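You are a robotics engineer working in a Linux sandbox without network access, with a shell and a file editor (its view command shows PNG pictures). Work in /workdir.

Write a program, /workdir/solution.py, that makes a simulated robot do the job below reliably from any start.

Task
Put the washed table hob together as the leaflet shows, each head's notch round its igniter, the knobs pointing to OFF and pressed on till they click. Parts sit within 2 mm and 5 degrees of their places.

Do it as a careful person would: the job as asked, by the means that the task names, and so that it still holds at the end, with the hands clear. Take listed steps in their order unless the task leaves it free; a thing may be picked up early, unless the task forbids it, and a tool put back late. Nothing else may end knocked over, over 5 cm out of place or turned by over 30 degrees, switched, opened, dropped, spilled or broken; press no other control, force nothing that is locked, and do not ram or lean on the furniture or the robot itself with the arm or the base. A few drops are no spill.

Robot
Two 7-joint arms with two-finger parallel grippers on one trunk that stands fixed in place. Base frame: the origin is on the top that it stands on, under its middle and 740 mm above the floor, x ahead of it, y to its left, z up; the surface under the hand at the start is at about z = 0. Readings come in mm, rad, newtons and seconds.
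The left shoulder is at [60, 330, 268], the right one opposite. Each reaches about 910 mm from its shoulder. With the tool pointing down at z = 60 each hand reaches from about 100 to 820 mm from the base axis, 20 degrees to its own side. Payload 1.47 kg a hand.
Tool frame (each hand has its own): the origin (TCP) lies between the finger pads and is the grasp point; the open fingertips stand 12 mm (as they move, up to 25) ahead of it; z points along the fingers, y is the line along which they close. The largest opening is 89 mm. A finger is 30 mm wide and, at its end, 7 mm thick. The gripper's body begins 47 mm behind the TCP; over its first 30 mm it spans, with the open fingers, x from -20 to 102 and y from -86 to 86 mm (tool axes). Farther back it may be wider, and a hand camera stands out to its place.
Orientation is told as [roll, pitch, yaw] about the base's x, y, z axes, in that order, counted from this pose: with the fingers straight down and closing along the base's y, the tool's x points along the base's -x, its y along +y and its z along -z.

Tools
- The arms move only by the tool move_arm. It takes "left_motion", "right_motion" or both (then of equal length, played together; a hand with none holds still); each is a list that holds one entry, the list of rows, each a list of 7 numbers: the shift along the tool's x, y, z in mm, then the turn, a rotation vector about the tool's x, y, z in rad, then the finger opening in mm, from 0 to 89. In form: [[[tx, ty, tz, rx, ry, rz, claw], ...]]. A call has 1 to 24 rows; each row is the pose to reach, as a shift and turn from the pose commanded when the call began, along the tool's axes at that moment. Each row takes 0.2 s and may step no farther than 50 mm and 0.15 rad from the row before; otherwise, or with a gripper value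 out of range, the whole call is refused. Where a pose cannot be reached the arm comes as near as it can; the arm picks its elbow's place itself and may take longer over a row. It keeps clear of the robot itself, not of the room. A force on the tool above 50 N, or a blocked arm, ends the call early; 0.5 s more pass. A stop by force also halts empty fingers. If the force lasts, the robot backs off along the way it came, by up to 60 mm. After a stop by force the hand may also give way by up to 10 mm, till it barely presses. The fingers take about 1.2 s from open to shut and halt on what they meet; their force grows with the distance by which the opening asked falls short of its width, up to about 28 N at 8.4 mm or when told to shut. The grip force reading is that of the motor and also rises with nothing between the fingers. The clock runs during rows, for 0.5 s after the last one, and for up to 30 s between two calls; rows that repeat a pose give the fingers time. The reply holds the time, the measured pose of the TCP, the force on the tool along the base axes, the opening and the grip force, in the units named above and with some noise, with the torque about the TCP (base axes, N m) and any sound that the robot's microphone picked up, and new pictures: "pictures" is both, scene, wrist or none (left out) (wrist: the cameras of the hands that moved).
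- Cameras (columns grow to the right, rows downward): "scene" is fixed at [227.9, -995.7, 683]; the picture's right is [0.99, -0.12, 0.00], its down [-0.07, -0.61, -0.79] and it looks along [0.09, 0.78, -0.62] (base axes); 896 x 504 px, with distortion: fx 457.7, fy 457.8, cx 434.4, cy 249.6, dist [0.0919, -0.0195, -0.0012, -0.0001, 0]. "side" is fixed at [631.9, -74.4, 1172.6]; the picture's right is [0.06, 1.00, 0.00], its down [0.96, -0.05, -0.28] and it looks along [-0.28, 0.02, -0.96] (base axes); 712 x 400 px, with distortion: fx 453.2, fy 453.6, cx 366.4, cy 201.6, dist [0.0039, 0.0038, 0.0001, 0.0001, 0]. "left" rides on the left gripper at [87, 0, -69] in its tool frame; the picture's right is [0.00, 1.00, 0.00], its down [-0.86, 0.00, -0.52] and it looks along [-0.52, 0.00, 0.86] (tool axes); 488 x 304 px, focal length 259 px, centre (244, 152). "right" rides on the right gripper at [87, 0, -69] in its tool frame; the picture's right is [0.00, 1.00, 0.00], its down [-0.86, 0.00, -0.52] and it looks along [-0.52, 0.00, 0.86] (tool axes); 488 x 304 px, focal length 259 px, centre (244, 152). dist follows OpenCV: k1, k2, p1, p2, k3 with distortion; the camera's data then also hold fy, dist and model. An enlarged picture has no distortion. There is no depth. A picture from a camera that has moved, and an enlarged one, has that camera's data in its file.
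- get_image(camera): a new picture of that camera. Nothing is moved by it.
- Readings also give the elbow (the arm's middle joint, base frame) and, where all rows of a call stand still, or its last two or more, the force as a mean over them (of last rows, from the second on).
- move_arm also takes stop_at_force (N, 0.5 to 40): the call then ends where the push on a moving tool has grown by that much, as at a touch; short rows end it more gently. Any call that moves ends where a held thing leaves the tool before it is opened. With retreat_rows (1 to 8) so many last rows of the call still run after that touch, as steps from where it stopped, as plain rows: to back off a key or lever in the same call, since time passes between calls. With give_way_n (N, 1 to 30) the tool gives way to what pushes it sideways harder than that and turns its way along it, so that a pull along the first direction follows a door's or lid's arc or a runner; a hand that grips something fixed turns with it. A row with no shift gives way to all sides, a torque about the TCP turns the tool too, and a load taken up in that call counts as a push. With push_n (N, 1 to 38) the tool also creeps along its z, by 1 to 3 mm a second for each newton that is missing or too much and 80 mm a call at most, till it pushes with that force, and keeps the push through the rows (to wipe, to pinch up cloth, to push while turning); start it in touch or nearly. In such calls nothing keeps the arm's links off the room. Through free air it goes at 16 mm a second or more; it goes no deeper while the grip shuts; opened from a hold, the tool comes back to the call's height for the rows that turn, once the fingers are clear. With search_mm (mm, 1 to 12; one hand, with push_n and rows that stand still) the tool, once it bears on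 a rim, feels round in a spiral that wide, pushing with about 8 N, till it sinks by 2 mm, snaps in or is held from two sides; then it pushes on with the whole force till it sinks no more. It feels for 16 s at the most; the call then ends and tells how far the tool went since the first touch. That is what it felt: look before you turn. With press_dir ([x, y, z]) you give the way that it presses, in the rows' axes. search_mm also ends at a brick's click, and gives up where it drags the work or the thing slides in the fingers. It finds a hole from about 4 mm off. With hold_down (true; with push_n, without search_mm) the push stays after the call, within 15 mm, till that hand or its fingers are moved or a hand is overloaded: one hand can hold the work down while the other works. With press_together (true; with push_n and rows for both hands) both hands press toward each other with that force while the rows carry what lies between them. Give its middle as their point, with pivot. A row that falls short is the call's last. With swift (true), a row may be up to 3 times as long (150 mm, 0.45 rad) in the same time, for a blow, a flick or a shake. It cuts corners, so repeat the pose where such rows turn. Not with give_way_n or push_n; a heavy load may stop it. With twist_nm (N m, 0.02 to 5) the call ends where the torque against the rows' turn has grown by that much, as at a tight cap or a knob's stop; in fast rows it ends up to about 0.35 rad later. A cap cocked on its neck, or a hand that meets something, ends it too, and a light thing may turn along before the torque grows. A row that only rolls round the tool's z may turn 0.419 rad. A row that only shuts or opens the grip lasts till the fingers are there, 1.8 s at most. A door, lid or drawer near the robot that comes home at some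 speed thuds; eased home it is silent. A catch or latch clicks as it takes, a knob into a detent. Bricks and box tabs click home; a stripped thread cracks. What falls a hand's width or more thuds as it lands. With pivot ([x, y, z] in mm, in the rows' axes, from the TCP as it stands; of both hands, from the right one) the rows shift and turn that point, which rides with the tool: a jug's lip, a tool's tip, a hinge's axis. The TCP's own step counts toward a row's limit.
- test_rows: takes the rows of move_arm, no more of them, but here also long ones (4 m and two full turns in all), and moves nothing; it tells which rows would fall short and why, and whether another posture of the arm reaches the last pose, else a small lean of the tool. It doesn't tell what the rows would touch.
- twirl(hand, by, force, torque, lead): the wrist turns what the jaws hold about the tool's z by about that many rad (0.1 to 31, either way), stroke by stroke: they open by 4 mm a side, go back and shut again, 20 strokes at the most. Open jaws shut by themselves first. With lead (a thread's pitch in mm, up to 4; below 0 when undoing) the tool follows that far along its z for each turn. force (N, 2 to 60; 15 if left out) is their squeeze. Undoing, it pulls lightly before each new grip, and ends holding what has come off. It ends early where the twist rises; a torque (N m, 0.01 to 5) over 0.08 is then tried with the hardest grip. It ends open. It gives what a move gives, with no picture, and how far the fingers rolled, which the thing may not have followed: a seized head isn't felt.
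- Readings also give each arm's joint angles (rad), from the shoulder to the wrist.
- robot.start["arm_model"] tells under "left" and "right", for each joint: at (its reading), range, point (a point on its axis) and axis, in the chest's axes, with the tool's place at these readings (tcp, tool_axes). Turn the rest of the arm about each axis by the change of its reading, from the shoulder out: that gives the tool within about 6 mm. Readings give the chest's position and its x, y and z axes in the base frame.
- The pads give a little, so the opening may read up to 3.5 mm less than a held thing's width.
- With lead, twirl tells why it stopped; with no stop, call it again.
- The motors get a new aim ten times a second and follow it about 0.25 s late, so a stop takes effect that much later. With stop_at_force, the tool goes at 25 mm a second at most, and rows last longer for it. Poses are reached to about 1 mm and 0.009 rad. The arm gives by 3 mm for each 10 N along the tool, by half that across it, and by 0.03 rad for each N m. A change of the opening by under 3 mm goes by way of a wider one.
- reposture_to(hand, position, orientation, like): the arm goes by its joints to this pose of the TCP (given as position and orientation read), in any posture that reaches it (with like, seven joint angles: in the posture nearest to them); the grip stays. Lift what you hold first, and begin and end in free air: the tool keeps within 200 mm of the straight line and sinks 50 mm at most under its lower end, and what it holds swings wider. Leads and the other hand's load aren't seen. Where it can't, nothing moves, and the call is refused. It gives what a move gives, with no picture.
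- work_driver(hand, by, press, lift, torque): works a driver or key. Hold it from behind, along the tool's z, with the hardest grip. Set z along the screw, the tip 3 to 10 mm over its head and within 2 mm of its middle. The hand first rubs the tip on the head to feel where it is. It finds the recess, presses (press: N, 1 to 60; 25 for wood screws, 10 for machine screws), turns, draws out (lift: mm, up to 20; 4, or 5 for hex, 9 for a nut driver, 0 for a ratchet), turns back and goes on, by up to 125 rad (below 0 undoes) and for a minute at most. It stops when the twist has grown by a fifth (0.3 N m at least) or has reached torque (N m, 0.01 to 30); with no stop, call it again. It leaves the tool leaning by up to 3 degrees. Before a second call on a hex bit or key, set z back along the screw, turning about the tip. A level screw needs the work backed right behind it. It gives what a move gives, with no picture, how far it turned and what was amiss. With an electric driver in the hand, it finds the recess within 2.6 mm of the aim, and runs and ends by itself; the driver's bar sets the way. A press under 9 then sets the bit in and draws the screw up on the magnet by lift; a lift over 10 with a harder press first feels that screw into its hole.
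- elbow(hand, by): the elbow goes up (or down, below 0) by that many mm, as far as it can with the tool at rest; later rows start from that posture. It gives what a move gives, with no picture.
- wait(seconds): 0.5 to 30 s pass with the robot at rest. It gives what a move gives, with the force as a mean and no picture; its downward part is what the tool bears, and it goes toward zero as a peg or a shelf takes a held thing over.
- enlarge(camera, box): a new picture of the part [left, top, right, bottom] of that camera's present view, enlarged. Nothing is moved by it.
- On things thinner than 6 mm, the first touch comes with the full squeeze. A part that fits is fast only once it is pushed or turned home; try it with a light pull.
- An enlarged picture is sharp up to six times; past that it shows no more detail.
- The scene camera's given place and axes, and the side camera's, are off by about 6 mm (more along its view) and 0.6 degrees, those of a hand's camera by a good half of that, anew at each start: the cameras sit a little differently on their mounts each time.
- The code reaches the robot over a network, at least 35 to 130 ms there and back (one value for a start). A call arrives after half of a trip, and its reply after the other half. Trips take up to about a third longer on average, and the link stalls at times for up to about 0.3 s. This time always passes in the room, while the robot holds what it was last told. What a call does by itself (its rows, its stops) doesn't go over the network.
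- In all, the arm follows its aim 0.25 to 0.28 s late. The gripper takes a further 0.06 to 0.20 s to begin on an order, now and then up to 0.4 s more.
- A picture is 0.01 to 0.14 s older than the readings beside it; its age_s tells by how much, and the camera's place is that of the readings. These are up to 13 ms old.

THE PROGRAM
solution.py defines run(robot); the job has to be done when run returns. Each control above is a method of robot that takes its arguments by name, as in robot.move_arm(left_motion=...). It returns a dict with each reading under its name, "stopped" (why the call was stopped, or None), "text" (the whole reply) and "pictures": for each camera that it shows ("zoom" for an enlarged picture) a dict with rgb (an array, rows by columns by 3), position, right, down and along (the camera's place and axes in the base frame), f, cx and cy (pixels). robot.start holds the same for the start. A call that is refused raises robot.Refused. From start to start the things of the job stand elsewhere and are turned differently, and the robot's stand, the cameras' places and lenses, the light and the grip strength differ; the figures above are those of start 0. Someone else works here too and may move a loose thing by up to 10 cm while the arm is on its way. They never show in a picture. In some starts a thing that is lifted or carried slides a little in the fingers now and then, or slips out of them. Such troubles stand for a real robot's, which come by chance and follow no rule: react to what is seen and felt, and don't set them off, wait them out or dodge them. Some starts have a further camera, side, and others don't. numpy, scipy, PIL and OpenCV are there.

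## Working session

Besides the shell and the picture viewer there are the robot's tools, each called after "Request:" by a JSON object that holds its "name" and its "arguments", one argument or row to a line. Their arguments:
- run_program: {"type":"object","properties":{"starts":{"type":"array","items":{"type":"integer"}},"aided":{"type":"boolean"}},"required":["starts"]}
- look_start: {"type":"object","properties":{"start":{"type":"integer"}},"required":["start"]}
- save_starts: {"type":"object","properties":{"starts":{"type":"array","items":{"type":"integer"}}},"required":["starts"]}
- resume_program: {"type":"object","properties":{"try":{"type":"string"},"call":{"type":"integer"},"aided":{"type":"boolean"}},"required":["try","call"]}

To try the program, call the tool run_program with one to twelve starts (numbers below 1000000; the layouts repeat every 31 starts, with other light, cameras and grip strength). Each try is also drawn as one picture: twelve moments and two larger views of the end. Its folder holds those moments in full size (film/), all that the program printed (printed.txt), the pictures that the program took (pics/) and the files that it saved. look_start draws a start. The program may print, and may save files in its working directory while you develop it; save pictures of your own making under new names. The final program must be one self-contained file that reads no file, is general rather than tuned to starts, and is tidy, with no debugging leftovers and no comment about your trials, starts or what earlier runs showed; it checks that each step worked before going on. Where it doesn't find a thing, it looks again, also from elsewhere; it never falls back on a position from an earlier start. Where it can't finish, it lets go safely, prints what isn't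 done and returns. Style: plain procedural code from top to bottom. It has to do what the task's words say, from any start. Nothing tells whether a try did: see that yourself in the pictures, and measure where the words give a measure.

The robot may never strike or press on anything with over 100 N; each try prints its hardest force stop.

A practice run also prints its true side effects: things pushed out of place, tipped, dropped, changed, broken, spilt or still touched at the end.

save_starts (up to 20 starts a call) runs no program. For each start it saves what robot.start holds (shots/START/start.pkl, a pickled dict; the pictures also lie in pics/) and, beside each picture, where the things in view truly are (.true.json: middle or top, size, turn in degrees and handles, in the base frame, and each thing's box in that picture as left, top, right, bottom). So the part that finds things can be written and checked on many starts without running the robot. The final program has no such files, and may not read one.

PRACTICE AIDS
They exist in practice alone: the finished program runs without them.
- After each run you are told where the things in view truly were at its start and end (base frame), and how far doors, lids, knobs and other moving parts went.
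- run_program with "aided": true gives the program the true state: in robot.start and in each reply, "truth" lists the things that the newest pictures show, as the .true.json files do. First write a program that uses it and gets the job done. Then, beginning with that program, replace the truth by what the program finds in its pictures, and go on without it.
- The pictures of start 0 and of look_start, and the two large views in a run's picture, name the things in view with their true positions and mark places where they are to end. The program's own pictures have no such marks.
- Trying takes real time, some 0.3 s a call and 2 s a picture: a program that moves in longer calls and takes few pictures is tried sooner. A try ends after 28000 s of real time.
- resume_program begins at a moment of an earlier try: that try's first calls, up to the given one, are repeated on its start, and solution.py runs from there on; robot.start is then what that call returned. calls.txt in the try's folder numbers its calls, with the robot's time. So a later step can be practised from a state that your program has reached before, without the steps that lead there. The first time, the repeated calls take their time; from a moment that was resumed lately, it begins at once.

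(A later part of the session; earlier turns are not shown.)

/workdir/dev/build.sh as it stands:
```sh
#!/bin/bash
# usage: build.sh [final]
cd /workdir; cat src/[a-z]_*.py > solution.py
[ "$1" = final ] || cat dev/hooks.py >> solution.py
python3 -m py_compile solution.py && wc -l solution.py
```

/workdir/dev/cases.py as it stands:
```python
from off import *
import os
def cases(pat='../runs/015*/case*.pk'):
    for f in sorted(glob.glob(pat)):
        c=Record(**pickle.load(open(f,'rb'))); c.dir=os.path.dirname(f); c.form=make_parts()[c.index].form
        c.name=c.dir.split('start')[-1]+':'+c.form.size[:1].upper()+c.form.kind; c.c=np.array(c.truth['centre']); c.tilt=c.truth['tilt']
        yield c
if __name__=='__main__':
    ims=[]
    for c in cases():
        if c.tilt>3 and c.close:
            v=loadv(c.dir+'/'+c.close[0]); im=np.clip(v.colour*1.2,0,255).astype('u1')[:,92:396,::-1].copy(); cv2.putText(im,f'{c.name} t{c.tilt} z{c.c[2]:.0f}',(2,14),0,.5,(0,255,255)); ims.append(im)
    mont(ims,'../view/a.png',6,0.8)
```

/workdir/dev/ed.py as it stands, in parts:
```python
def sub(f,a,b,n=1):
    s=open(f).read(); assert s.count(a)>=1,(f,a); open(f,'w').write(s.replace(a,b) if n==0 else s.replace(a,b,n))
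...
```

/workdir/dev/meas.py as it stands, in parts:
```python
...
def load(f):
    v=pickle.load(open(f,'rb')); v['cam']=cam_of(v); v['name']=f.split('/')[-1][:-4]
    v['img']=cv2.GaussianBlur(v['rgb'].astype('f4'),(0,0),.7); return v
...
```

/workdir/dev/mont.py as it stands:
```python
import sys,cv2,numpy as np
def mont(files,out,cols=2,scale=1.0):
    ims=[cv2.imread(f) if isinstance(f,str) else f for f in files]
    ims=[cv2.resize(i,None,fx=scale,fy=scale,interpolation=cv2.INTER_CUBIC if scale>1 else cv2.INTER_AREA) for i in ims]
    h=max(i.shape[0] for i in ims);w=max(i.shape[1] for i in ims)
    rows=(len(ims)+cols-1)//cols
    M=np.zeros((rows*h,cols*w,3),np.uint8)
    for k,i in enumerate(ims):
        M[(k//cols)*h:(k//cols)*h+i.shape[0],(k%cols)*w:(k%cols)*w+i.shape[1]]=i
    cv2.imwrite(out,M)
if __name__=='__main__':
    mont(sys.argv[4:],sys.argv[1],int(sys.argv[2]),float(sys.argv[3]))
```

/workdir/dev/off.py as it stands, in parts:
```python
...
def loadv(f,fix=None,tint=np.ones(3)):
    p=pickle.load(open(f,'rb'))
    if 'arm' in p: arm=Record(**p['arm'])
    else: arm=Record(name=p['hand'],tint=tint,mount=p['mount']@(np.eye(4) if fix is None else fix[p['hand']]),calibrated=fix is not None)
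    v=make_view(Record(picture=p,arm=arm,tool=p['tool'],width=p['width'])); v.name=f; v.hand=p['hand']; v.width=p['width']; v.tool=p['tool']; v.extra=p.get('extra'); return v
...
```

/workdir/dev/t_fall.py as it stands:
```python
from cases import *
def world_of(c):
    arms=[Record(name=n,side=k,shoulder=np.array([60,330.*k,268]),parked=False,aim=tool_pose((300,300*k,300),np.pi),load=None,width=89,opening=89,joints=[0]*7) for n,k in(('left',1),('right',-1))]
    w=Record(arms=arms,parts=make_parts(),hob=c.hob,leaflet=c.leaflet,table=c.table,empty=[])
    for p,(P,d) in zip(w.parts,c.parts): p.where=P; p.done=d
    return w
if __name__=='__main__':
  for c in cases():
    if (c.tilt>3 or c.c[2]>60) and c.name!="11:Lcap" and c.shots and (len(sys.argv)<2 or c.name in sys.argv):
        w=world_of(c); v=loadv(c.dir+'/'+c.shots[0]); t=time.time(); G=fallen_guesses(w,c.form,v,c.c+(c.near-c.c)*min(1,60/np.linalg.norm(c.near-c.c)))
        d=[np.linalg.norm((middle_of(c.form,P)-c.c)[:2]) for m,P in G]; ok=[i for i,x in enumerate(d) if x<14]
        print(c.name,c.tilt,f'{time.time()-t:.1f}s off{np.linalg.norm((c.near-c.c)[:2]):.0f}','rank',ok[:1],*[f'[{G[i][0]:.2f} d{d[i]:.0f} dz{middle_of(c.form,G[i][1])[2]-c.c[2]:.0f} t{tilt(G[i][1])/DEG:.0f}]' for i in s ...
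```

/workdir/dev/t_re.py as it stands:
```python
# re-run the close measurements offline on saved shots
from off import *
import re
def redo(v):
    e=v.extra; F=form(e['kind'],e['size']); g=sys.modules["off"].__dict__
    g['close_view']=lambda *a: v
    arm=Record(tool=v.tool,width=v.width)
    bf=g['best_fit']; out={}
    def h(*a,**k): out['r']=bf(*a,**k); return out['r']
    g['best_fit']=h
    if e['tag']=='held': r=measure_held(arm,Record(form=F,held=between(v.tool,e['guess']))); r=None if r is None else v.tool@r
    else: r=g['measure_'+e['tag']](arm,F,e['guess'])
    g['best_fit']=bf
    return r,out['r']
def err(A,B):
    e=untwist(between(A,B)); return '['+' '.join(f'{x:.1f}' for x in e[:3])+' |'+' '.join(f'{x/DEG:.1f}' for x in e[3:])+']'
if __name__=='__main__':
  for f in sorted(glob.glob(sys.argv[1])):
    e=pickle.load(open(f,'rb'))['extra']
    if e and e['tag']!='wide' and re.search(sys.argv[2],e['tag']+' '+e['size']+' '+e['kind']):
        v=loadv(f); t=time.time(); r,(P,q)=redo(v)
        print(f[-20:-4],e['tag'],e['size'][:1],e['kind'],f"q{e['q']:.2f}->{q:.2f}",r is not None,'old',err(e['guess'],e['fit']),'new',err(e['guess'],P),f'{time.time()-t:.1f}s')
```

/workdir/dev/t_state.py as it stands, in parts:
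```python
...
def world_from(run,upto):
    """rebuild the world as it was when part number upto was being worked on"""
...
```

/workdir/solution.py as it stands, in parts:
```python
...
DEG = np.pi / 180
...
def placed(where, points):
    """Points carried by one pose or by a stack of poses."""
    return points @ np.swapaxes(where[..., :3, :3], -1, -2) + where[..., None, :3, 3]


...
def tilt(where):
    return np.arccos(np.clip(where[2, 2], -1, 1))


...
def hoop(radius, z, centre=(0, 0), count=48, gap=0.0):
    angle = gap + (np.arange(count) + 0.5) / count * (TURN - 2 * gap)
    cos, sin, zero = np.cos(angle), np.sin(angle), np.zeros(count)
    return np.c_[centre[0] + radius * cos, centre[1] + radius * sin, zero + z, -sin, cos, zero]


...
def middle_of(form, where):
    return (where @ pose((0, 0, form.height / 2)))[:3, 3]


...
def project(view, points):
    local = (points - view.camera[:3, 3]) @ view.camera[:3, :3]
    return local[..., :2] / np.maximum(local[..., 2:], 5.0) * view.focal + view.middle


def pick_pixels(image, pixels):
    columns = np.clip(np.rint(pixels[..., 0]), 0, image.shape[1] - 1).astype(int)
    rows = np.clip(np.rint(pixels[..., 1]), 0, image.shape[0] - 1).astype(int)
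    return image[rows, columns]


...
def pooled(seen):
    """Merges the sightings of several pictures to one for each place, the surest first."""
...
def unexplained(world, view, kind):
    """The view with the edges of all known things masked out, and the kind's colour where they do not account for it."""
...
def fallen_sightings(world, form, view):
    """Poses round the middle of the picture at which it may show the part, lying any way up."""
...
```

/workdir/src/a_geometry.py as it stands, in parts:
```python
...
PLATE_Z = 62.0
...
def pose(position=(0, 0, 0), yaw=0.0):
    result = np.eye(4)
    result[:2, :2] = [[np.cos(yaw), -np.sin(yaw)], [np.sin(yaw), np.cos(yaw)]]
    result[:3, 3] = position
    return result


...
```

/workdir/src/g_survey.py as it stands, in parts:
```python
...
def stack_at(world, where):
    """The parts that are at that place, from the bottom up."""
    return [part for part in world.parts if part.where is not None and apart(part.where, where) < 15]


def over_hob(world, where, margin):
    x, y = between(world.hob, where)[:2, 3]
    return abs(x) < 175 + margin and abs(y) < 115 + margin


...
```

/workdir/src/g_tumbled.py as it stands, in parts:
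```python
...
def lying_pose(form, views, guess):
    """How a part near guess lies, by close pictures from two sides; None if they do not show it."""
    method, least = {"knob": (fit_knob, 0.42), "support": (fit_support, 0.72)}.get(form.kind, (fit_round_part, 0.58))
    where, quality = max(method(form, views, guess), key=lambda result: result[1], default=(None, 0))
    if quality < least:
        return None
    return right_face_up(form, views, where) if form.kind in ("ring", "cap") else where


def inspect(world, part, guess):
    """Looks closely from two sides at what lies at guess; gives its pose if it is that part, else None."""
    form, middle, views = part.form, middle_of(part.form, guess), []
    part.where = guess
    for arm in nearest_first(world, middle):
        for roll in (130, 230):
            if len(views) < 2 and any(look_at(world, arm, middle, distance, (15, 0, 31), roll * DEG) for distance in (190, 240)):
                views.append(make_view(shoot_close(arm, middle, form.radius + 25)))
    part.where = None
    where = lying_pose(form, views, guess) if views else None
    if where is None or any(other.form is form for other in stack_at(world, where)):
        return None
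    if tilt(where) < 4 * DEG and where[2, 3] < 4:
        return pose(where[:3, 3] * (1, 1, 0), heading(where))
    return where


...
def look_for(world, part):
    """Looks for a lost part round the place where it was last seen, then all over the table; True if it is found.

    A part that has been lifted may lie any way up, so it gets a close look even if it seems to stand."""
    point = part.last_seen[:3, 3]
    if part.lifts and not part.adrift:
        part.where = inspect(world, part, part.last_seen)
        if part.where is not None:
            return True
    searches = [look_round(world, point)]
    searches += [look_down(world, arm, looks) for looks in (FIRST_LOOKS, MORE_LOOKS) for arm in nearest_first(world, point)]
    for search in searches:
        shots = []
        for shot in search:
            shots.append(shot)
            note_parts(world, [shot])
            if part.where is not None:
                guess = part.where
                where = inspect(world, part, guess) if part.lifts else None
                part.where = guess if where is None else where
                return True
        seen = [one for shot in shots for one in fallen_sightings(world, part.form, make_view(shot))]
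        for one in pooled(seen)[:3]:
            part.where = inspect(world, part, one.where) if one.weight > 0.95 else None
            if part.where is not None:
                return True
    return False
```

```bash
cd /workdir; cat dev/t_fall3.py; cat dev/t_state.py; cat dev/t_re3.py; cat dev/ed.py
```

```text
from t_state import *
def show(name,w,F,shots,c):
    t=time.time(); S=pooled([o for f in shots for o in fallen_sightings(w,F,loadv(f))])
    d=[np.linalg.norm((middle_of(F,o.where)-c)[:2]) for o in S]; ok=[i for i,x in enumerate(d) if x<15]
    print(name,f'{time.time()-t:.0f}s rank',ok[:1],*[f'[{S[i].weight:.2f} d{d[i]:.0f} dz{middle_of(F,S[i].where)[2]-c[2]:.0f} t{tilt(S[i].where)/DEG:.0f}]' for i in ok[:1]],'false',[f'{o.weight:.2f}z{middle_of(F,o.where)[2]:.0f}' for o,x in zip(S,d) if x>=15][:3],flush=True)
w,p=world_from('../runs/017_start2',2); show('edge head',w,p.form,[f'../runs/017_start2/s0{f}.pkl' for f in range(51,55)],np.array([480,-230,28.]))
for c in cases():
    if (c.tilt>3 or c.c[2]>60) and c.shots and (len(sys.argv)<2 or any(a in c.name for a in sys.argv[1:])): show(f'{c.name} t{c.tilt} z{c.c[2]:.0f}',world_of(c),c.form,[c.dir+'/'+f for f in c.shots],c.c)
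from t_fall import *
import re
def world_from(run,upto):
    """rebuild the world as it was when part number upto was being worked on"""
    L=open(run+'/log.txt').read(); s=re.search(r'survey True hob \(([^ ]+) y([-\d.]+).*?leaflet \(([^ ]+) y([-\d.]+) t[\d.]+\) (.*)',L)
    P=lambda a,y:pose([float(x) for x in a.split(',')],float(y)*DEG)
    c=Record(hob=P(s[1],s[2]),leaflet=P(s[3],s[4]),table=None,parts=[])
    w=world_of(c); xy=re.findall(r'\(([-\d]+),([-\d]+)\)',s[5])
    for p,(x,y) in zip(w.parts,xy): p.where=pose((float(x),float(y),0))
    ys=[p.where[1,3] for p in w.parts]; w.table=(min(ys),max(ys))
    for p in w.parts[:upto]: p.where=open_goals(w,p)[-1]; p.done=True
    w.parts[upto].where=None
    return w,w.parts[upto]
if __name__=='__main__':
    w,p=world_from('../runs/017_start19',11); p.where=pose((464.9,125.5,0),-3*DEG)
    maps=maps_round(w,p,p.where); R=[]
    for h in grips_for(p.form,False):
        T=p.where@h.tool; pts=hand_points(h.opening); P=placed(T,pts); d=pick_pixels(maps[0],(P[:,:2]-MAP_CORNER)/CELL)-P[:,2]
        R.append((d.max(),round(heading(T)/DEG),round(180-tilt(T)/DEG),h.width,pts[d.argmax()].round(),P[d.argmax()].round(),[round(float(strain(a,T)),1) for a in w.arms]))
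    for r in sorted(R,key=lambda r:r[0])[:10]: print(r)
    w,p=world_from('../runs/017_start2',2)
    for f in range(51,55):
        print([f'{o.weight:.2f} {o.where[:3,3].round()} t{tilt(o.where)/DEG:.0f}' for o in fallen_sightings(w,p.form,loadv(f'../runs/017_start2/s0{f}.pkl'))[:3]])
from t_re import *
n=0;t=time.time()
for f in sorted(glob.glob(sys.argv[1])):
    e=pickle.load(open(f,'rb'))['extra']
    if e and e['tag']!='wide' and re.search(sys.argv[2],e['tag']+' '+e['size']+' '+e['kind']):
        v=loadv(f); r,(P,q)=redo(v); n+=1; F=form(e['kind'],e['size'])
        d=untwist(between(e['fit'],P@pose(yaw=like(F,e['fit'],P))))
        if (r is not None)!=e['ok'] or r is None or abs(q-e['q'])>.08 or abs(d[:2]).max()>1.5 or abs(d[3:]).max()>3*DEG: print(f[-18:-4],e['tag'],e['size'][:1],e['kind'],f"q{e['q']:.2f}->{q:.2f}",e['ok'],r is not None,'old',err(e['guess'],e['fit']),'new',err(e['guess'],P))
print(n,'shots',time.time()-t)
def sub(f,a,b,n=1):
    s=open(f).read(); assert s.count(a)>=1,(f,a); open(f,'w').write(s.replace(a,b) if n==0 else s.replace(a,b,n))
def cut(f,a,b,new):
    s=open(f).read(); i=s.index(a); j=len(s) if b is None else s.index(b,i); open(f,'w').write(s[:i]+new+s[j:])
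A,B,C,D,E_,F,G,H,I=[f'/workdir/src/{n}.py' for n in 'a_geometry b_shapes c_vision d_finding e_arms f_room g_survey h_plan i_steps'.split()]
HK='/workdir/dev/hooks.py'
```

```bash
cd /workdir/dev; ./build.sh; cat t_fall.py | head -50; cat > t_fall4.py <<'EOF'
from t_state import *
import solution as S_
def show(name,w,F,shots,c):
    t=time.time(); S=pooled([o for f in shots for o in S_.fallen_sightings(w,F,loadv(f))])
    d=[np.linalg.norm((middle_of(F,o.where)-c)[:2]) for o in S]; ok=[i for i,x in enumerate(d) if x<15]
    print(name,f'{time.time()-t:.0f}s rank',ok[:1],*[f'[{S[i].weight:.2f} d{d[i]:.0f} dz{middle_of(F,S[i].where)[2]-c[2]:.0f} t{tilt(S[i].where)/DEG:.0f}]' for i in ok[:1]],'false',[f'{o.weight:.2f}z{middle_of(F,o.where)[2]:.0f}' for o,x in zip(S,d) if x>=15][:3],flush=True)
w,p=world_from('../runs/018_start11',11); show('wedged knob',w,p.form,[f'../runs/018_start11/s{f}.pkl' for f in range(159,163)],np.array([551,226,21.]))
for c in cases():
    if (c.tilt>3 or c.c[2]>60) and c.shots and 'knob' in c.name: show(f'{c.name} t{c.tilt} z{c.c[2]:.0f}',world_of(c),c.form,[c.dir+'/'+f for f in c.shots],c.c)
EOF
python3 t_fall4.py
```

```text
1880 solution.py
from cases import *
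def world_of(c):
    arms=[Record(name=n,side=k,shoulder=np.array([60,330.*k,268]),parked=False,aim=tool_pose((300,300*k,300),np.pi),load=None,width=89,opening=89,joints=[0]*7) for n,k in(('left',1),('right',-1))]
    w=Record(arms=arms,parts=make_parts(),hob=c.hob,leaflet=c.leaflet,table=c.table,empty=[])
    for p,(P,d) in zip(w.parts,c.parts): p.where=P; p.done=d
    return w
if __name__=='__main__':
  for c in cases():
    if (c.tilt>3 or c.c[2]>60) and c.name!="11:Lcap" and c.shots and (len(sys.argv)<2 or c.name in sys.argv):
        w=world_of(c); v=loadv(c.dir+'/'+c.shots[0]); t=time.time(); G=fallen_guesses(w,c.form,v,c.c+(c.near-c.c)*min(1,60/np.linalg.norm(c.near-c.c)))
        d=[np.linalg.norm((middle_of(c.form,P)-c.c)[:2]) for m,P in G]; ok=[i for i,x in enumerate(d) if x<14]
        print(c.name,c.tilt,f'{time.time()-t:.1f}s off{np.linalg.norm((c.near-c.c)[:2]):.0f}','rank',ok[:1],*[f'[{G[i][0]:.2f} d{d[i]:.0f} dz{middle_of(c.form,G[i][1])[2]-c.c[2]:.0f} t{tilt(G[i][1])/DEG:.0f}]' for i in sorted(set([0]+ok[:2])) if G],'false',[f'{m:.2f}' for (m,P),x in zip(G,d) if x>35][:1],flush=True)
wedged knob 21s rank [9] [1.22 d9 dz47 t110] false ['1.54z18', '1.49z83', '1.38z22']
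0:knob t125 z13 15s rank [0] [1.49 d5 dz3 t153] false ['1.48z81', '1.39z22', '1.37z18']
11:knob t125 z13 18s rank [6] [1.32 d11 dz3 t97] false ['1.47z16', '1.43z15', '1.41z78']
14:knob t92 z17 15s rank [0] [1.48 d15 dz3 t144] false ['1.34z21', '1.30z19', '1.27z20']
14:knob t0 z76 15s rank [0] [1.64 d4 dz1 t162] false ['1.46z14', '1.43z20', '1.43z14']
19:knob t0 z76 16s rank [0] [1.56 d2 dz6 t150] false ['1.33z20', '1.31z22', '1.30z19']
19:knob t125 z13 18s rank [0] [1.49 d6 dz5 t137] false ['1.43z107', '1.37z69', '1.34z23']
2:knob t125 z13 18s rank [0] [1.47 d4 dz1 t0] false ['1.18z21', '1.13z77', '1.08z22']
9:knob t125 z13 19s rank [0] [1.48 d10 dz9 t33] false ['1.46z20', '1.42z17', '1.39z20']
```

```bash
cd /workdir/dev; cat > t_fall5.py <<'EOF'
from t_state import *
import solution as S_
CS=[]
w,p=world_from('../runs/018_start11',11); CS.append(('wedged',w,p.form,[f'../runs/018_start11/s{f}.pkl' for f in range(159,163)],np.array([551,226,21.])))
for c in cases():
    if (c.tilt>3 or c.c[2]>60) and c.shots and 'knob' in c.name: CS.append((f'{c.name} t{c.tilt} z{c.c[2]:.0f}',world_of(c),c.form,[c.dir+'/'+f for f in c.shots],c.c))
from mont import mont
ims=[]
for name,w,F,shots,c in CS[:6]:
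    v=loadv(shots[0]); red,green,blue=cv2.split(v.smooth); hue=(blue-red)/(blue+red+10)
    wood = green[(abs(hue + 0.28) < 0.08) & (green > 0.65 * red) & (v.free > 0)]
    light = green / np.percentile(wood if wood.size > 0.15 * green.size else np.minimum(green, 150), 65)
    im=np.clip(v.colour,0,255).astype(np.uint8)[:,:,::-1].copy(); px=project(v,c[None])[0].astype(int); cv2.circle(im,tuple(px.tolist()),22,(0,255,0))
    ims+= [im]+[np.repeat((m*v.free*255).astype(np.uint8)[...,None],3,2) for m in (unexplained(w,v,'knob')[1],(light<0.45)&(hue>-0.2))]
mont(ims,'../view/kp.png',3,0.7)
EOF
python3 t_fall5.py
```

```text
(no output)
```

View /workdir/view/kp.png

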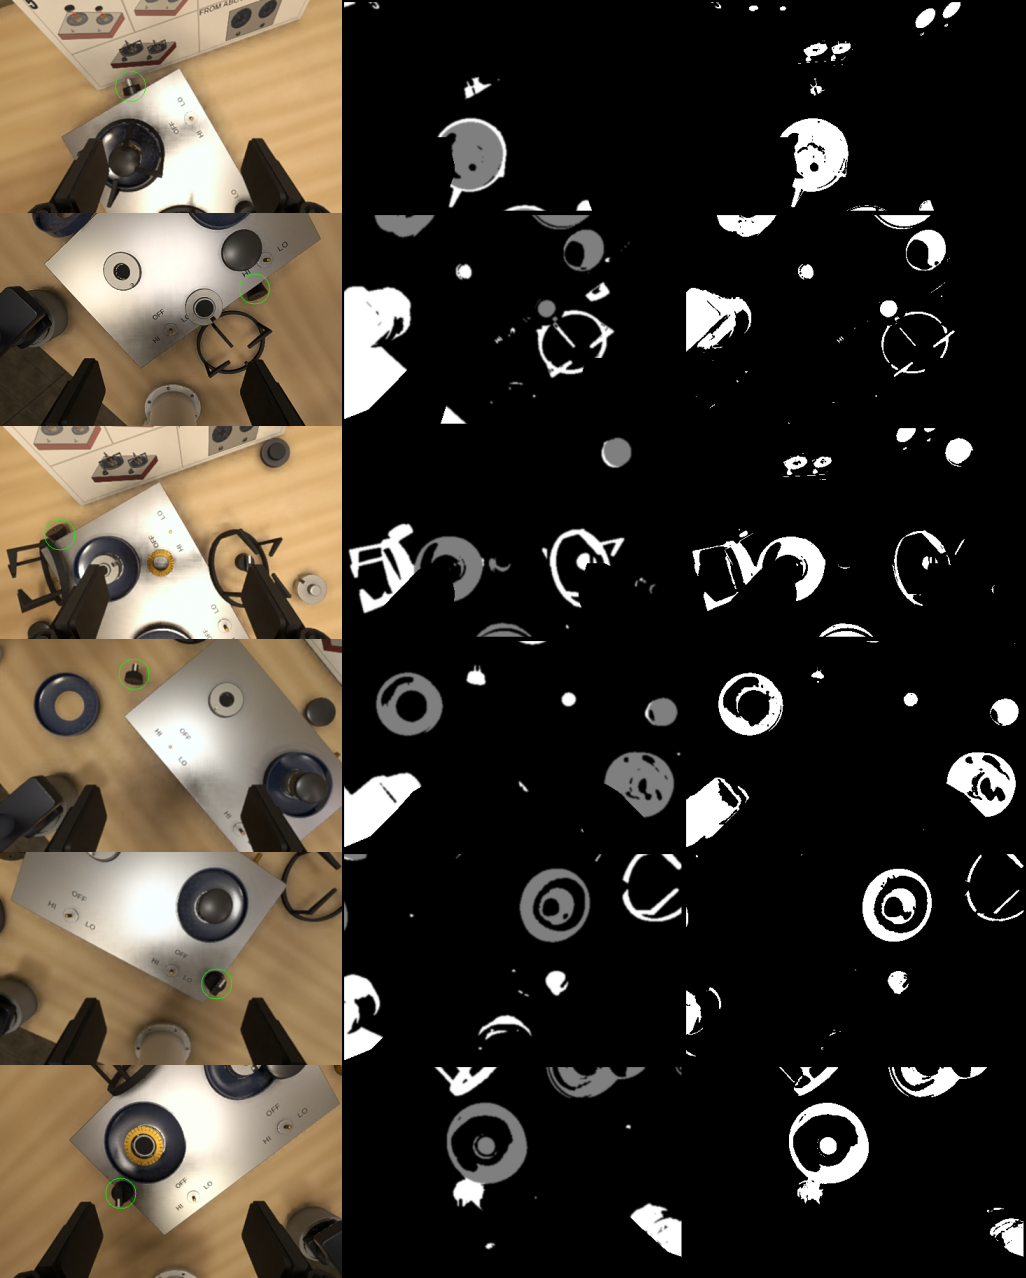

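```bash
cd /workdir/dev; cat > t_fall6.py <<'EOF'
from t_state import *
import solution as S_
CS=[]
w,p=world_from('../runs/018_start11',11); CS.append(('wedged',w,p.form,[f'../runs/018_start11/s{f}.pkl' for f in range(159,163)],np.array([551,226,21.])))
w,p=world_from('../runs/017_start2',2); CS.append(('edge head',w,p.form,[f'../runs/017_start2/s0{f}.pkl' for f in range(51,55)],np.array([480,-230,28.])))
for c in cases():
    if (c.tilt>3 or c.c[2]>60) and c.shots: CS.append((f'{c.name} t{c.tilt} z{c.c[2]:.0f}',world_of(c),c.form,[c.dir+'/'+f for f in c.shots],c.c))
out=[]
for name,w,F,shots,c in CS:
    V=[loadv(f) for f in shots]; P=[cv2.dilate(unexplained(w,v,F.kind)[1],np.ones((3,3),np.uint8)) for v in V]; L=[]
    for k,v in enumerate(V):
        for o in fallen_sightings(w,F,v):
            pts=placed(o.where,hoop(*F.core,count=14)[:,:3]); cols=[]
            for u,pp in zip(V,P):
                px=project(u,pts); s=pick_pixels(u.free,px); cols.append((pick_pixels(pp,px)*s).sum()/s.sum() if s.sum()>7 else np.nan)
            L.append((k,o.merit,o.where,middle_of(F,o.where),cols))
    out.append((name,F.radius,c,L))
pickle.dump(out,open('fall6.pkl','wb'))
EOF
time python3 t_fall6.py; cat > t_fall7.py <<'EOF'
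import pickle,numpy as np
D=pickle.load(open('fall6.pkl','rb'))
def rank(rule,name,R,c,L):
    W=[rule(o,L) for o in L]; kept=[]
    for i in np.argsort(W)[::-1]:
        if all(np.hypot(*(L[i][2]-L[j][2])[:2,3])>0.8*R+8 for j in kept): kept.append(i)
    ok=[n for n,i in enumerate(kept) if np.hypot(*(L[i][3]-c)[:2])<16]; bad=[W[i] for i in kept if np.hypot(*(L[i][3]-c)[:2])>=16]
    return f'{ok[0]}:{W[kept[ok[0]]]:.2f}/{bad[0] if bad else 0:.2f}' if ok else '-'
near=lambda o,L,d:[p for p in L if np.linalg.norm(p[3]-o[3])<d]
rules=[lambda o,L:o[1]+0.04*min(len(near(o,L,18))-1,2),
 lambda o,L:o[1]+0.15*min(len(near(o,L,18))-1,2),
 lambda o,L:o[1]+0.6*(np.nanmean(o[4])-1),
 lambda o,L:o[1]+1.2*(np.nanmean(o[4])-1),
 lambda o,L:o[1]+0.6*(np.nanmean(o[4])-1)+0.1*min(len(near(o,L,18))-1,2)]
for d in D: print(f'{d[0]:20s}',len(set(o[0] for o in d[3])),*[f'{rank(r,*d):14s}' for r in rules])
EOF
python3 t_fall7.py
```

```text
Still running in the background as job /tmp/bash_jobs.1000/bccb12b5220c (pid 6594).
```

```bash
cat /tmp/bash_jobs.1000/bccb12b5220c/stdout; tail -5 /tmp/bash_jobs.1000/bccb12b5220c/stderr
```

```text
wedged               4 9:1.18/1.50    10:1.29/1.66   5:1.09/1.27    5:1.03/1.19    5:1.19/1.44   
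edge head            4 -              -              -              -              -             
0:Ldish t32 z38      3 0:1.45/0.90    0:1.67/0.90    0:1.37/0.58    0:1.37/0.25    0:1.57/0.58   
0:Lhead t0 z74       3 0:1.14/0.95    0:1.36/1.06    0:1.01/0.82    0:0.96/0.82    0:1.21/0.87   
0:Lcap t0 z70        3 0:1.28/1.07    0:1.50/1.16    0:1.20/1.05    0:1.20/1.04    0:1.40/1.05   
0:Ssupport t19 z46   3 0:1.29/0.90    0:1.51/0.90    0:1.20/0.81    0:1.19/0.72    0:1.40/0.81   
0:knob t125 z13      3 0:1.49/1.48    0:1.71/1.61    0:1.36/1.31    0:1.31/1.17    0:1.56/1.41   
11:Lhead t180 z12    3 0:1.39/1.13    0:1.50/1.35    0:1.35/0.94    0:1.35/0.88    0:1.45/1.14   
11:Sring t0 z68      3 0:1.61/1.18    0:1.83/1.18    0:1.51/1.18    0:1.48/1.18    0:1.71/1.18   
11:Lcap t180 z8      3 0:1.38/1.09    0:1.38/1.15    0:1.38/1.02    0:1.38/1.00    0:1.38/1.02   
11:Lsupport t31 z59  3 0:1.29/0.00    0:1.51/0.00    0:1.21/0.00    0:1.21/0.00    0:1.41/0.00   
11:Ssupport t45 z62  3 0:1.23/1.08    0:1.45/1.19    0:1.15/0.99    0:1.15/0.93    0:1.35/1.09   
11:knob t125 z13     3 6:1.32/1.47    5:1.54/1.69    7:1.24/1.39    7:1.24/1.39    5:1.44/1.59   
14:knob t92 z17      3 0:1.48/1.34    0:1.70/1.38    0:1.40/1.33    0:1.40/1.32    0:1.60/1.33   
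14:knob t0 z76       3 0:1.64/1.50    0:1.86/1.72    0:1.52/1.32    0:1.47/1.25    0:1.72/1.42   
19:Lcap t0 z85       3 0:1.43/1.21    0:1.65/1.32    0:1.19/1.12    1:1.04/1.08    0:1.39/1.22   
19:Scap t180 z8      3 0:1.67/1.15    0:1.89/1.34    0:1.59/1.12    0:1.59/1.11    0:1.79/1.18   
19:Lsupport t39 z65  2 0:1.02/0.00    0:1.13/0.00    0:0.78/0.00    0:0.62/0.00    0:0.88/0.00   
19:Ssupport t63 z65  3 1:0.97/1.22    1:0.97/1.24    1:0.84/1.17    1:0.70/1.13    1:0.84/1.17   
19:knob t0 z76       3 0:1.56/1.34    0:1.78/1.46    0:1.45/1.29    0:1.42/1.28    0:1.65/1.39   
19:knob t125 z13     3 0:1.49/1.43    0:1.71/1.43    1:1.40/1.43    1:1.39/1.43    0:1.60/1.43   
2:Ldish t33 z39      3 0:1.43/0.00    0:1.65/0.00    0:1.35/0.00    0:1.35/0.00    0:1.55/0.00   
2:Lhead t0 z74       3 0:0.95/0.85    0:1.17/0.85    0:0.87/0.85    0:0.87/0.85    0:1.07/0.85   
2:Lring t180 z6      3 0:1.56/0.00    0:1.78/0.00    0:1.47/0.00    0:1.46/1.01    0:1.67/0.00   
2:knob t125 z13      3 0:1.47/1.18    0:1.69/1.30    0:1.37/1.17    0:1.36/1.17    0:1.57/1.17   
24:Lhead t15 z76     3 0:1.38/1.20    0:1.60/1.42    0:1.27/1.06    0:1.24/1.04    0:1.47/1.26   
9:knob t125 z13      3 0:1.48/1.46    0:1.70/1.61    2:1.40/1.46    2:1.40/1.46    0:1.60/1.49   

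real	10m3.611s
user	9m46.678s
sys	0m15.350s
```

```bash
cd /workdir; python3 - <<'EOF'
exec(open('/workdir/dev/ed.py').read()); T='/workdir/src/g_tumbled.py'
sub(T,'(fit_knob, 0.42)','(fit_knob, 0.47)')
sub(T,'''    if where is None or any(other.form is form for other in stack_at(world, where)):
        return None
''','''    if where is None or any(other.form is form for other in stack_at(world, where)):
        return None
    if over_hob(world, pose(middle_of(form, where)), -5) and middle_of(form, where)[2] < PLATE_Z:
        return None
''')
sub(T,'pooled(seen)[:3]','pooled(seen)[:6]')
EOF
dev/build.sh; cd dev; timeout 560 python3 t_re3.py '../runs/014_start1[2468]/s*.pkl' '.' | cut -c1-200
```

```text
1882 solution.py
4_start16/s040 standing s dish q0.09->0.07 False False old [15.6 -14.8 0.0 |0.0 0.0 0.0] new [11.3 -17.7 0.0 |0.0 0.0 -0.0]
4_start16/s095 standing  knob q0.28->0.67 False True old [-0.6 8.1 -0.0 |-0.0 -0.0 -40.1] new [-2.5 -3.4 -0.0 |0.0 -0.0 6.1]
4_start16/s097 standing  knob q0.41->0.67 False True old [-4.9 -8.6 -0.0 |-0.0 -0.0 27.8] new [-2.7 -6.4 0.0 |-0.0 -0.0 22.4]
4_start18/s036 standing l dish q0.05->0.05 False False old [-7.1 -9.2 -0.0 |0.0 -0.0 0.0] new [-7.1 -9.2 -0.0 |0.0 -0.0 0.0]
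174 shots 52.7944438457489
```

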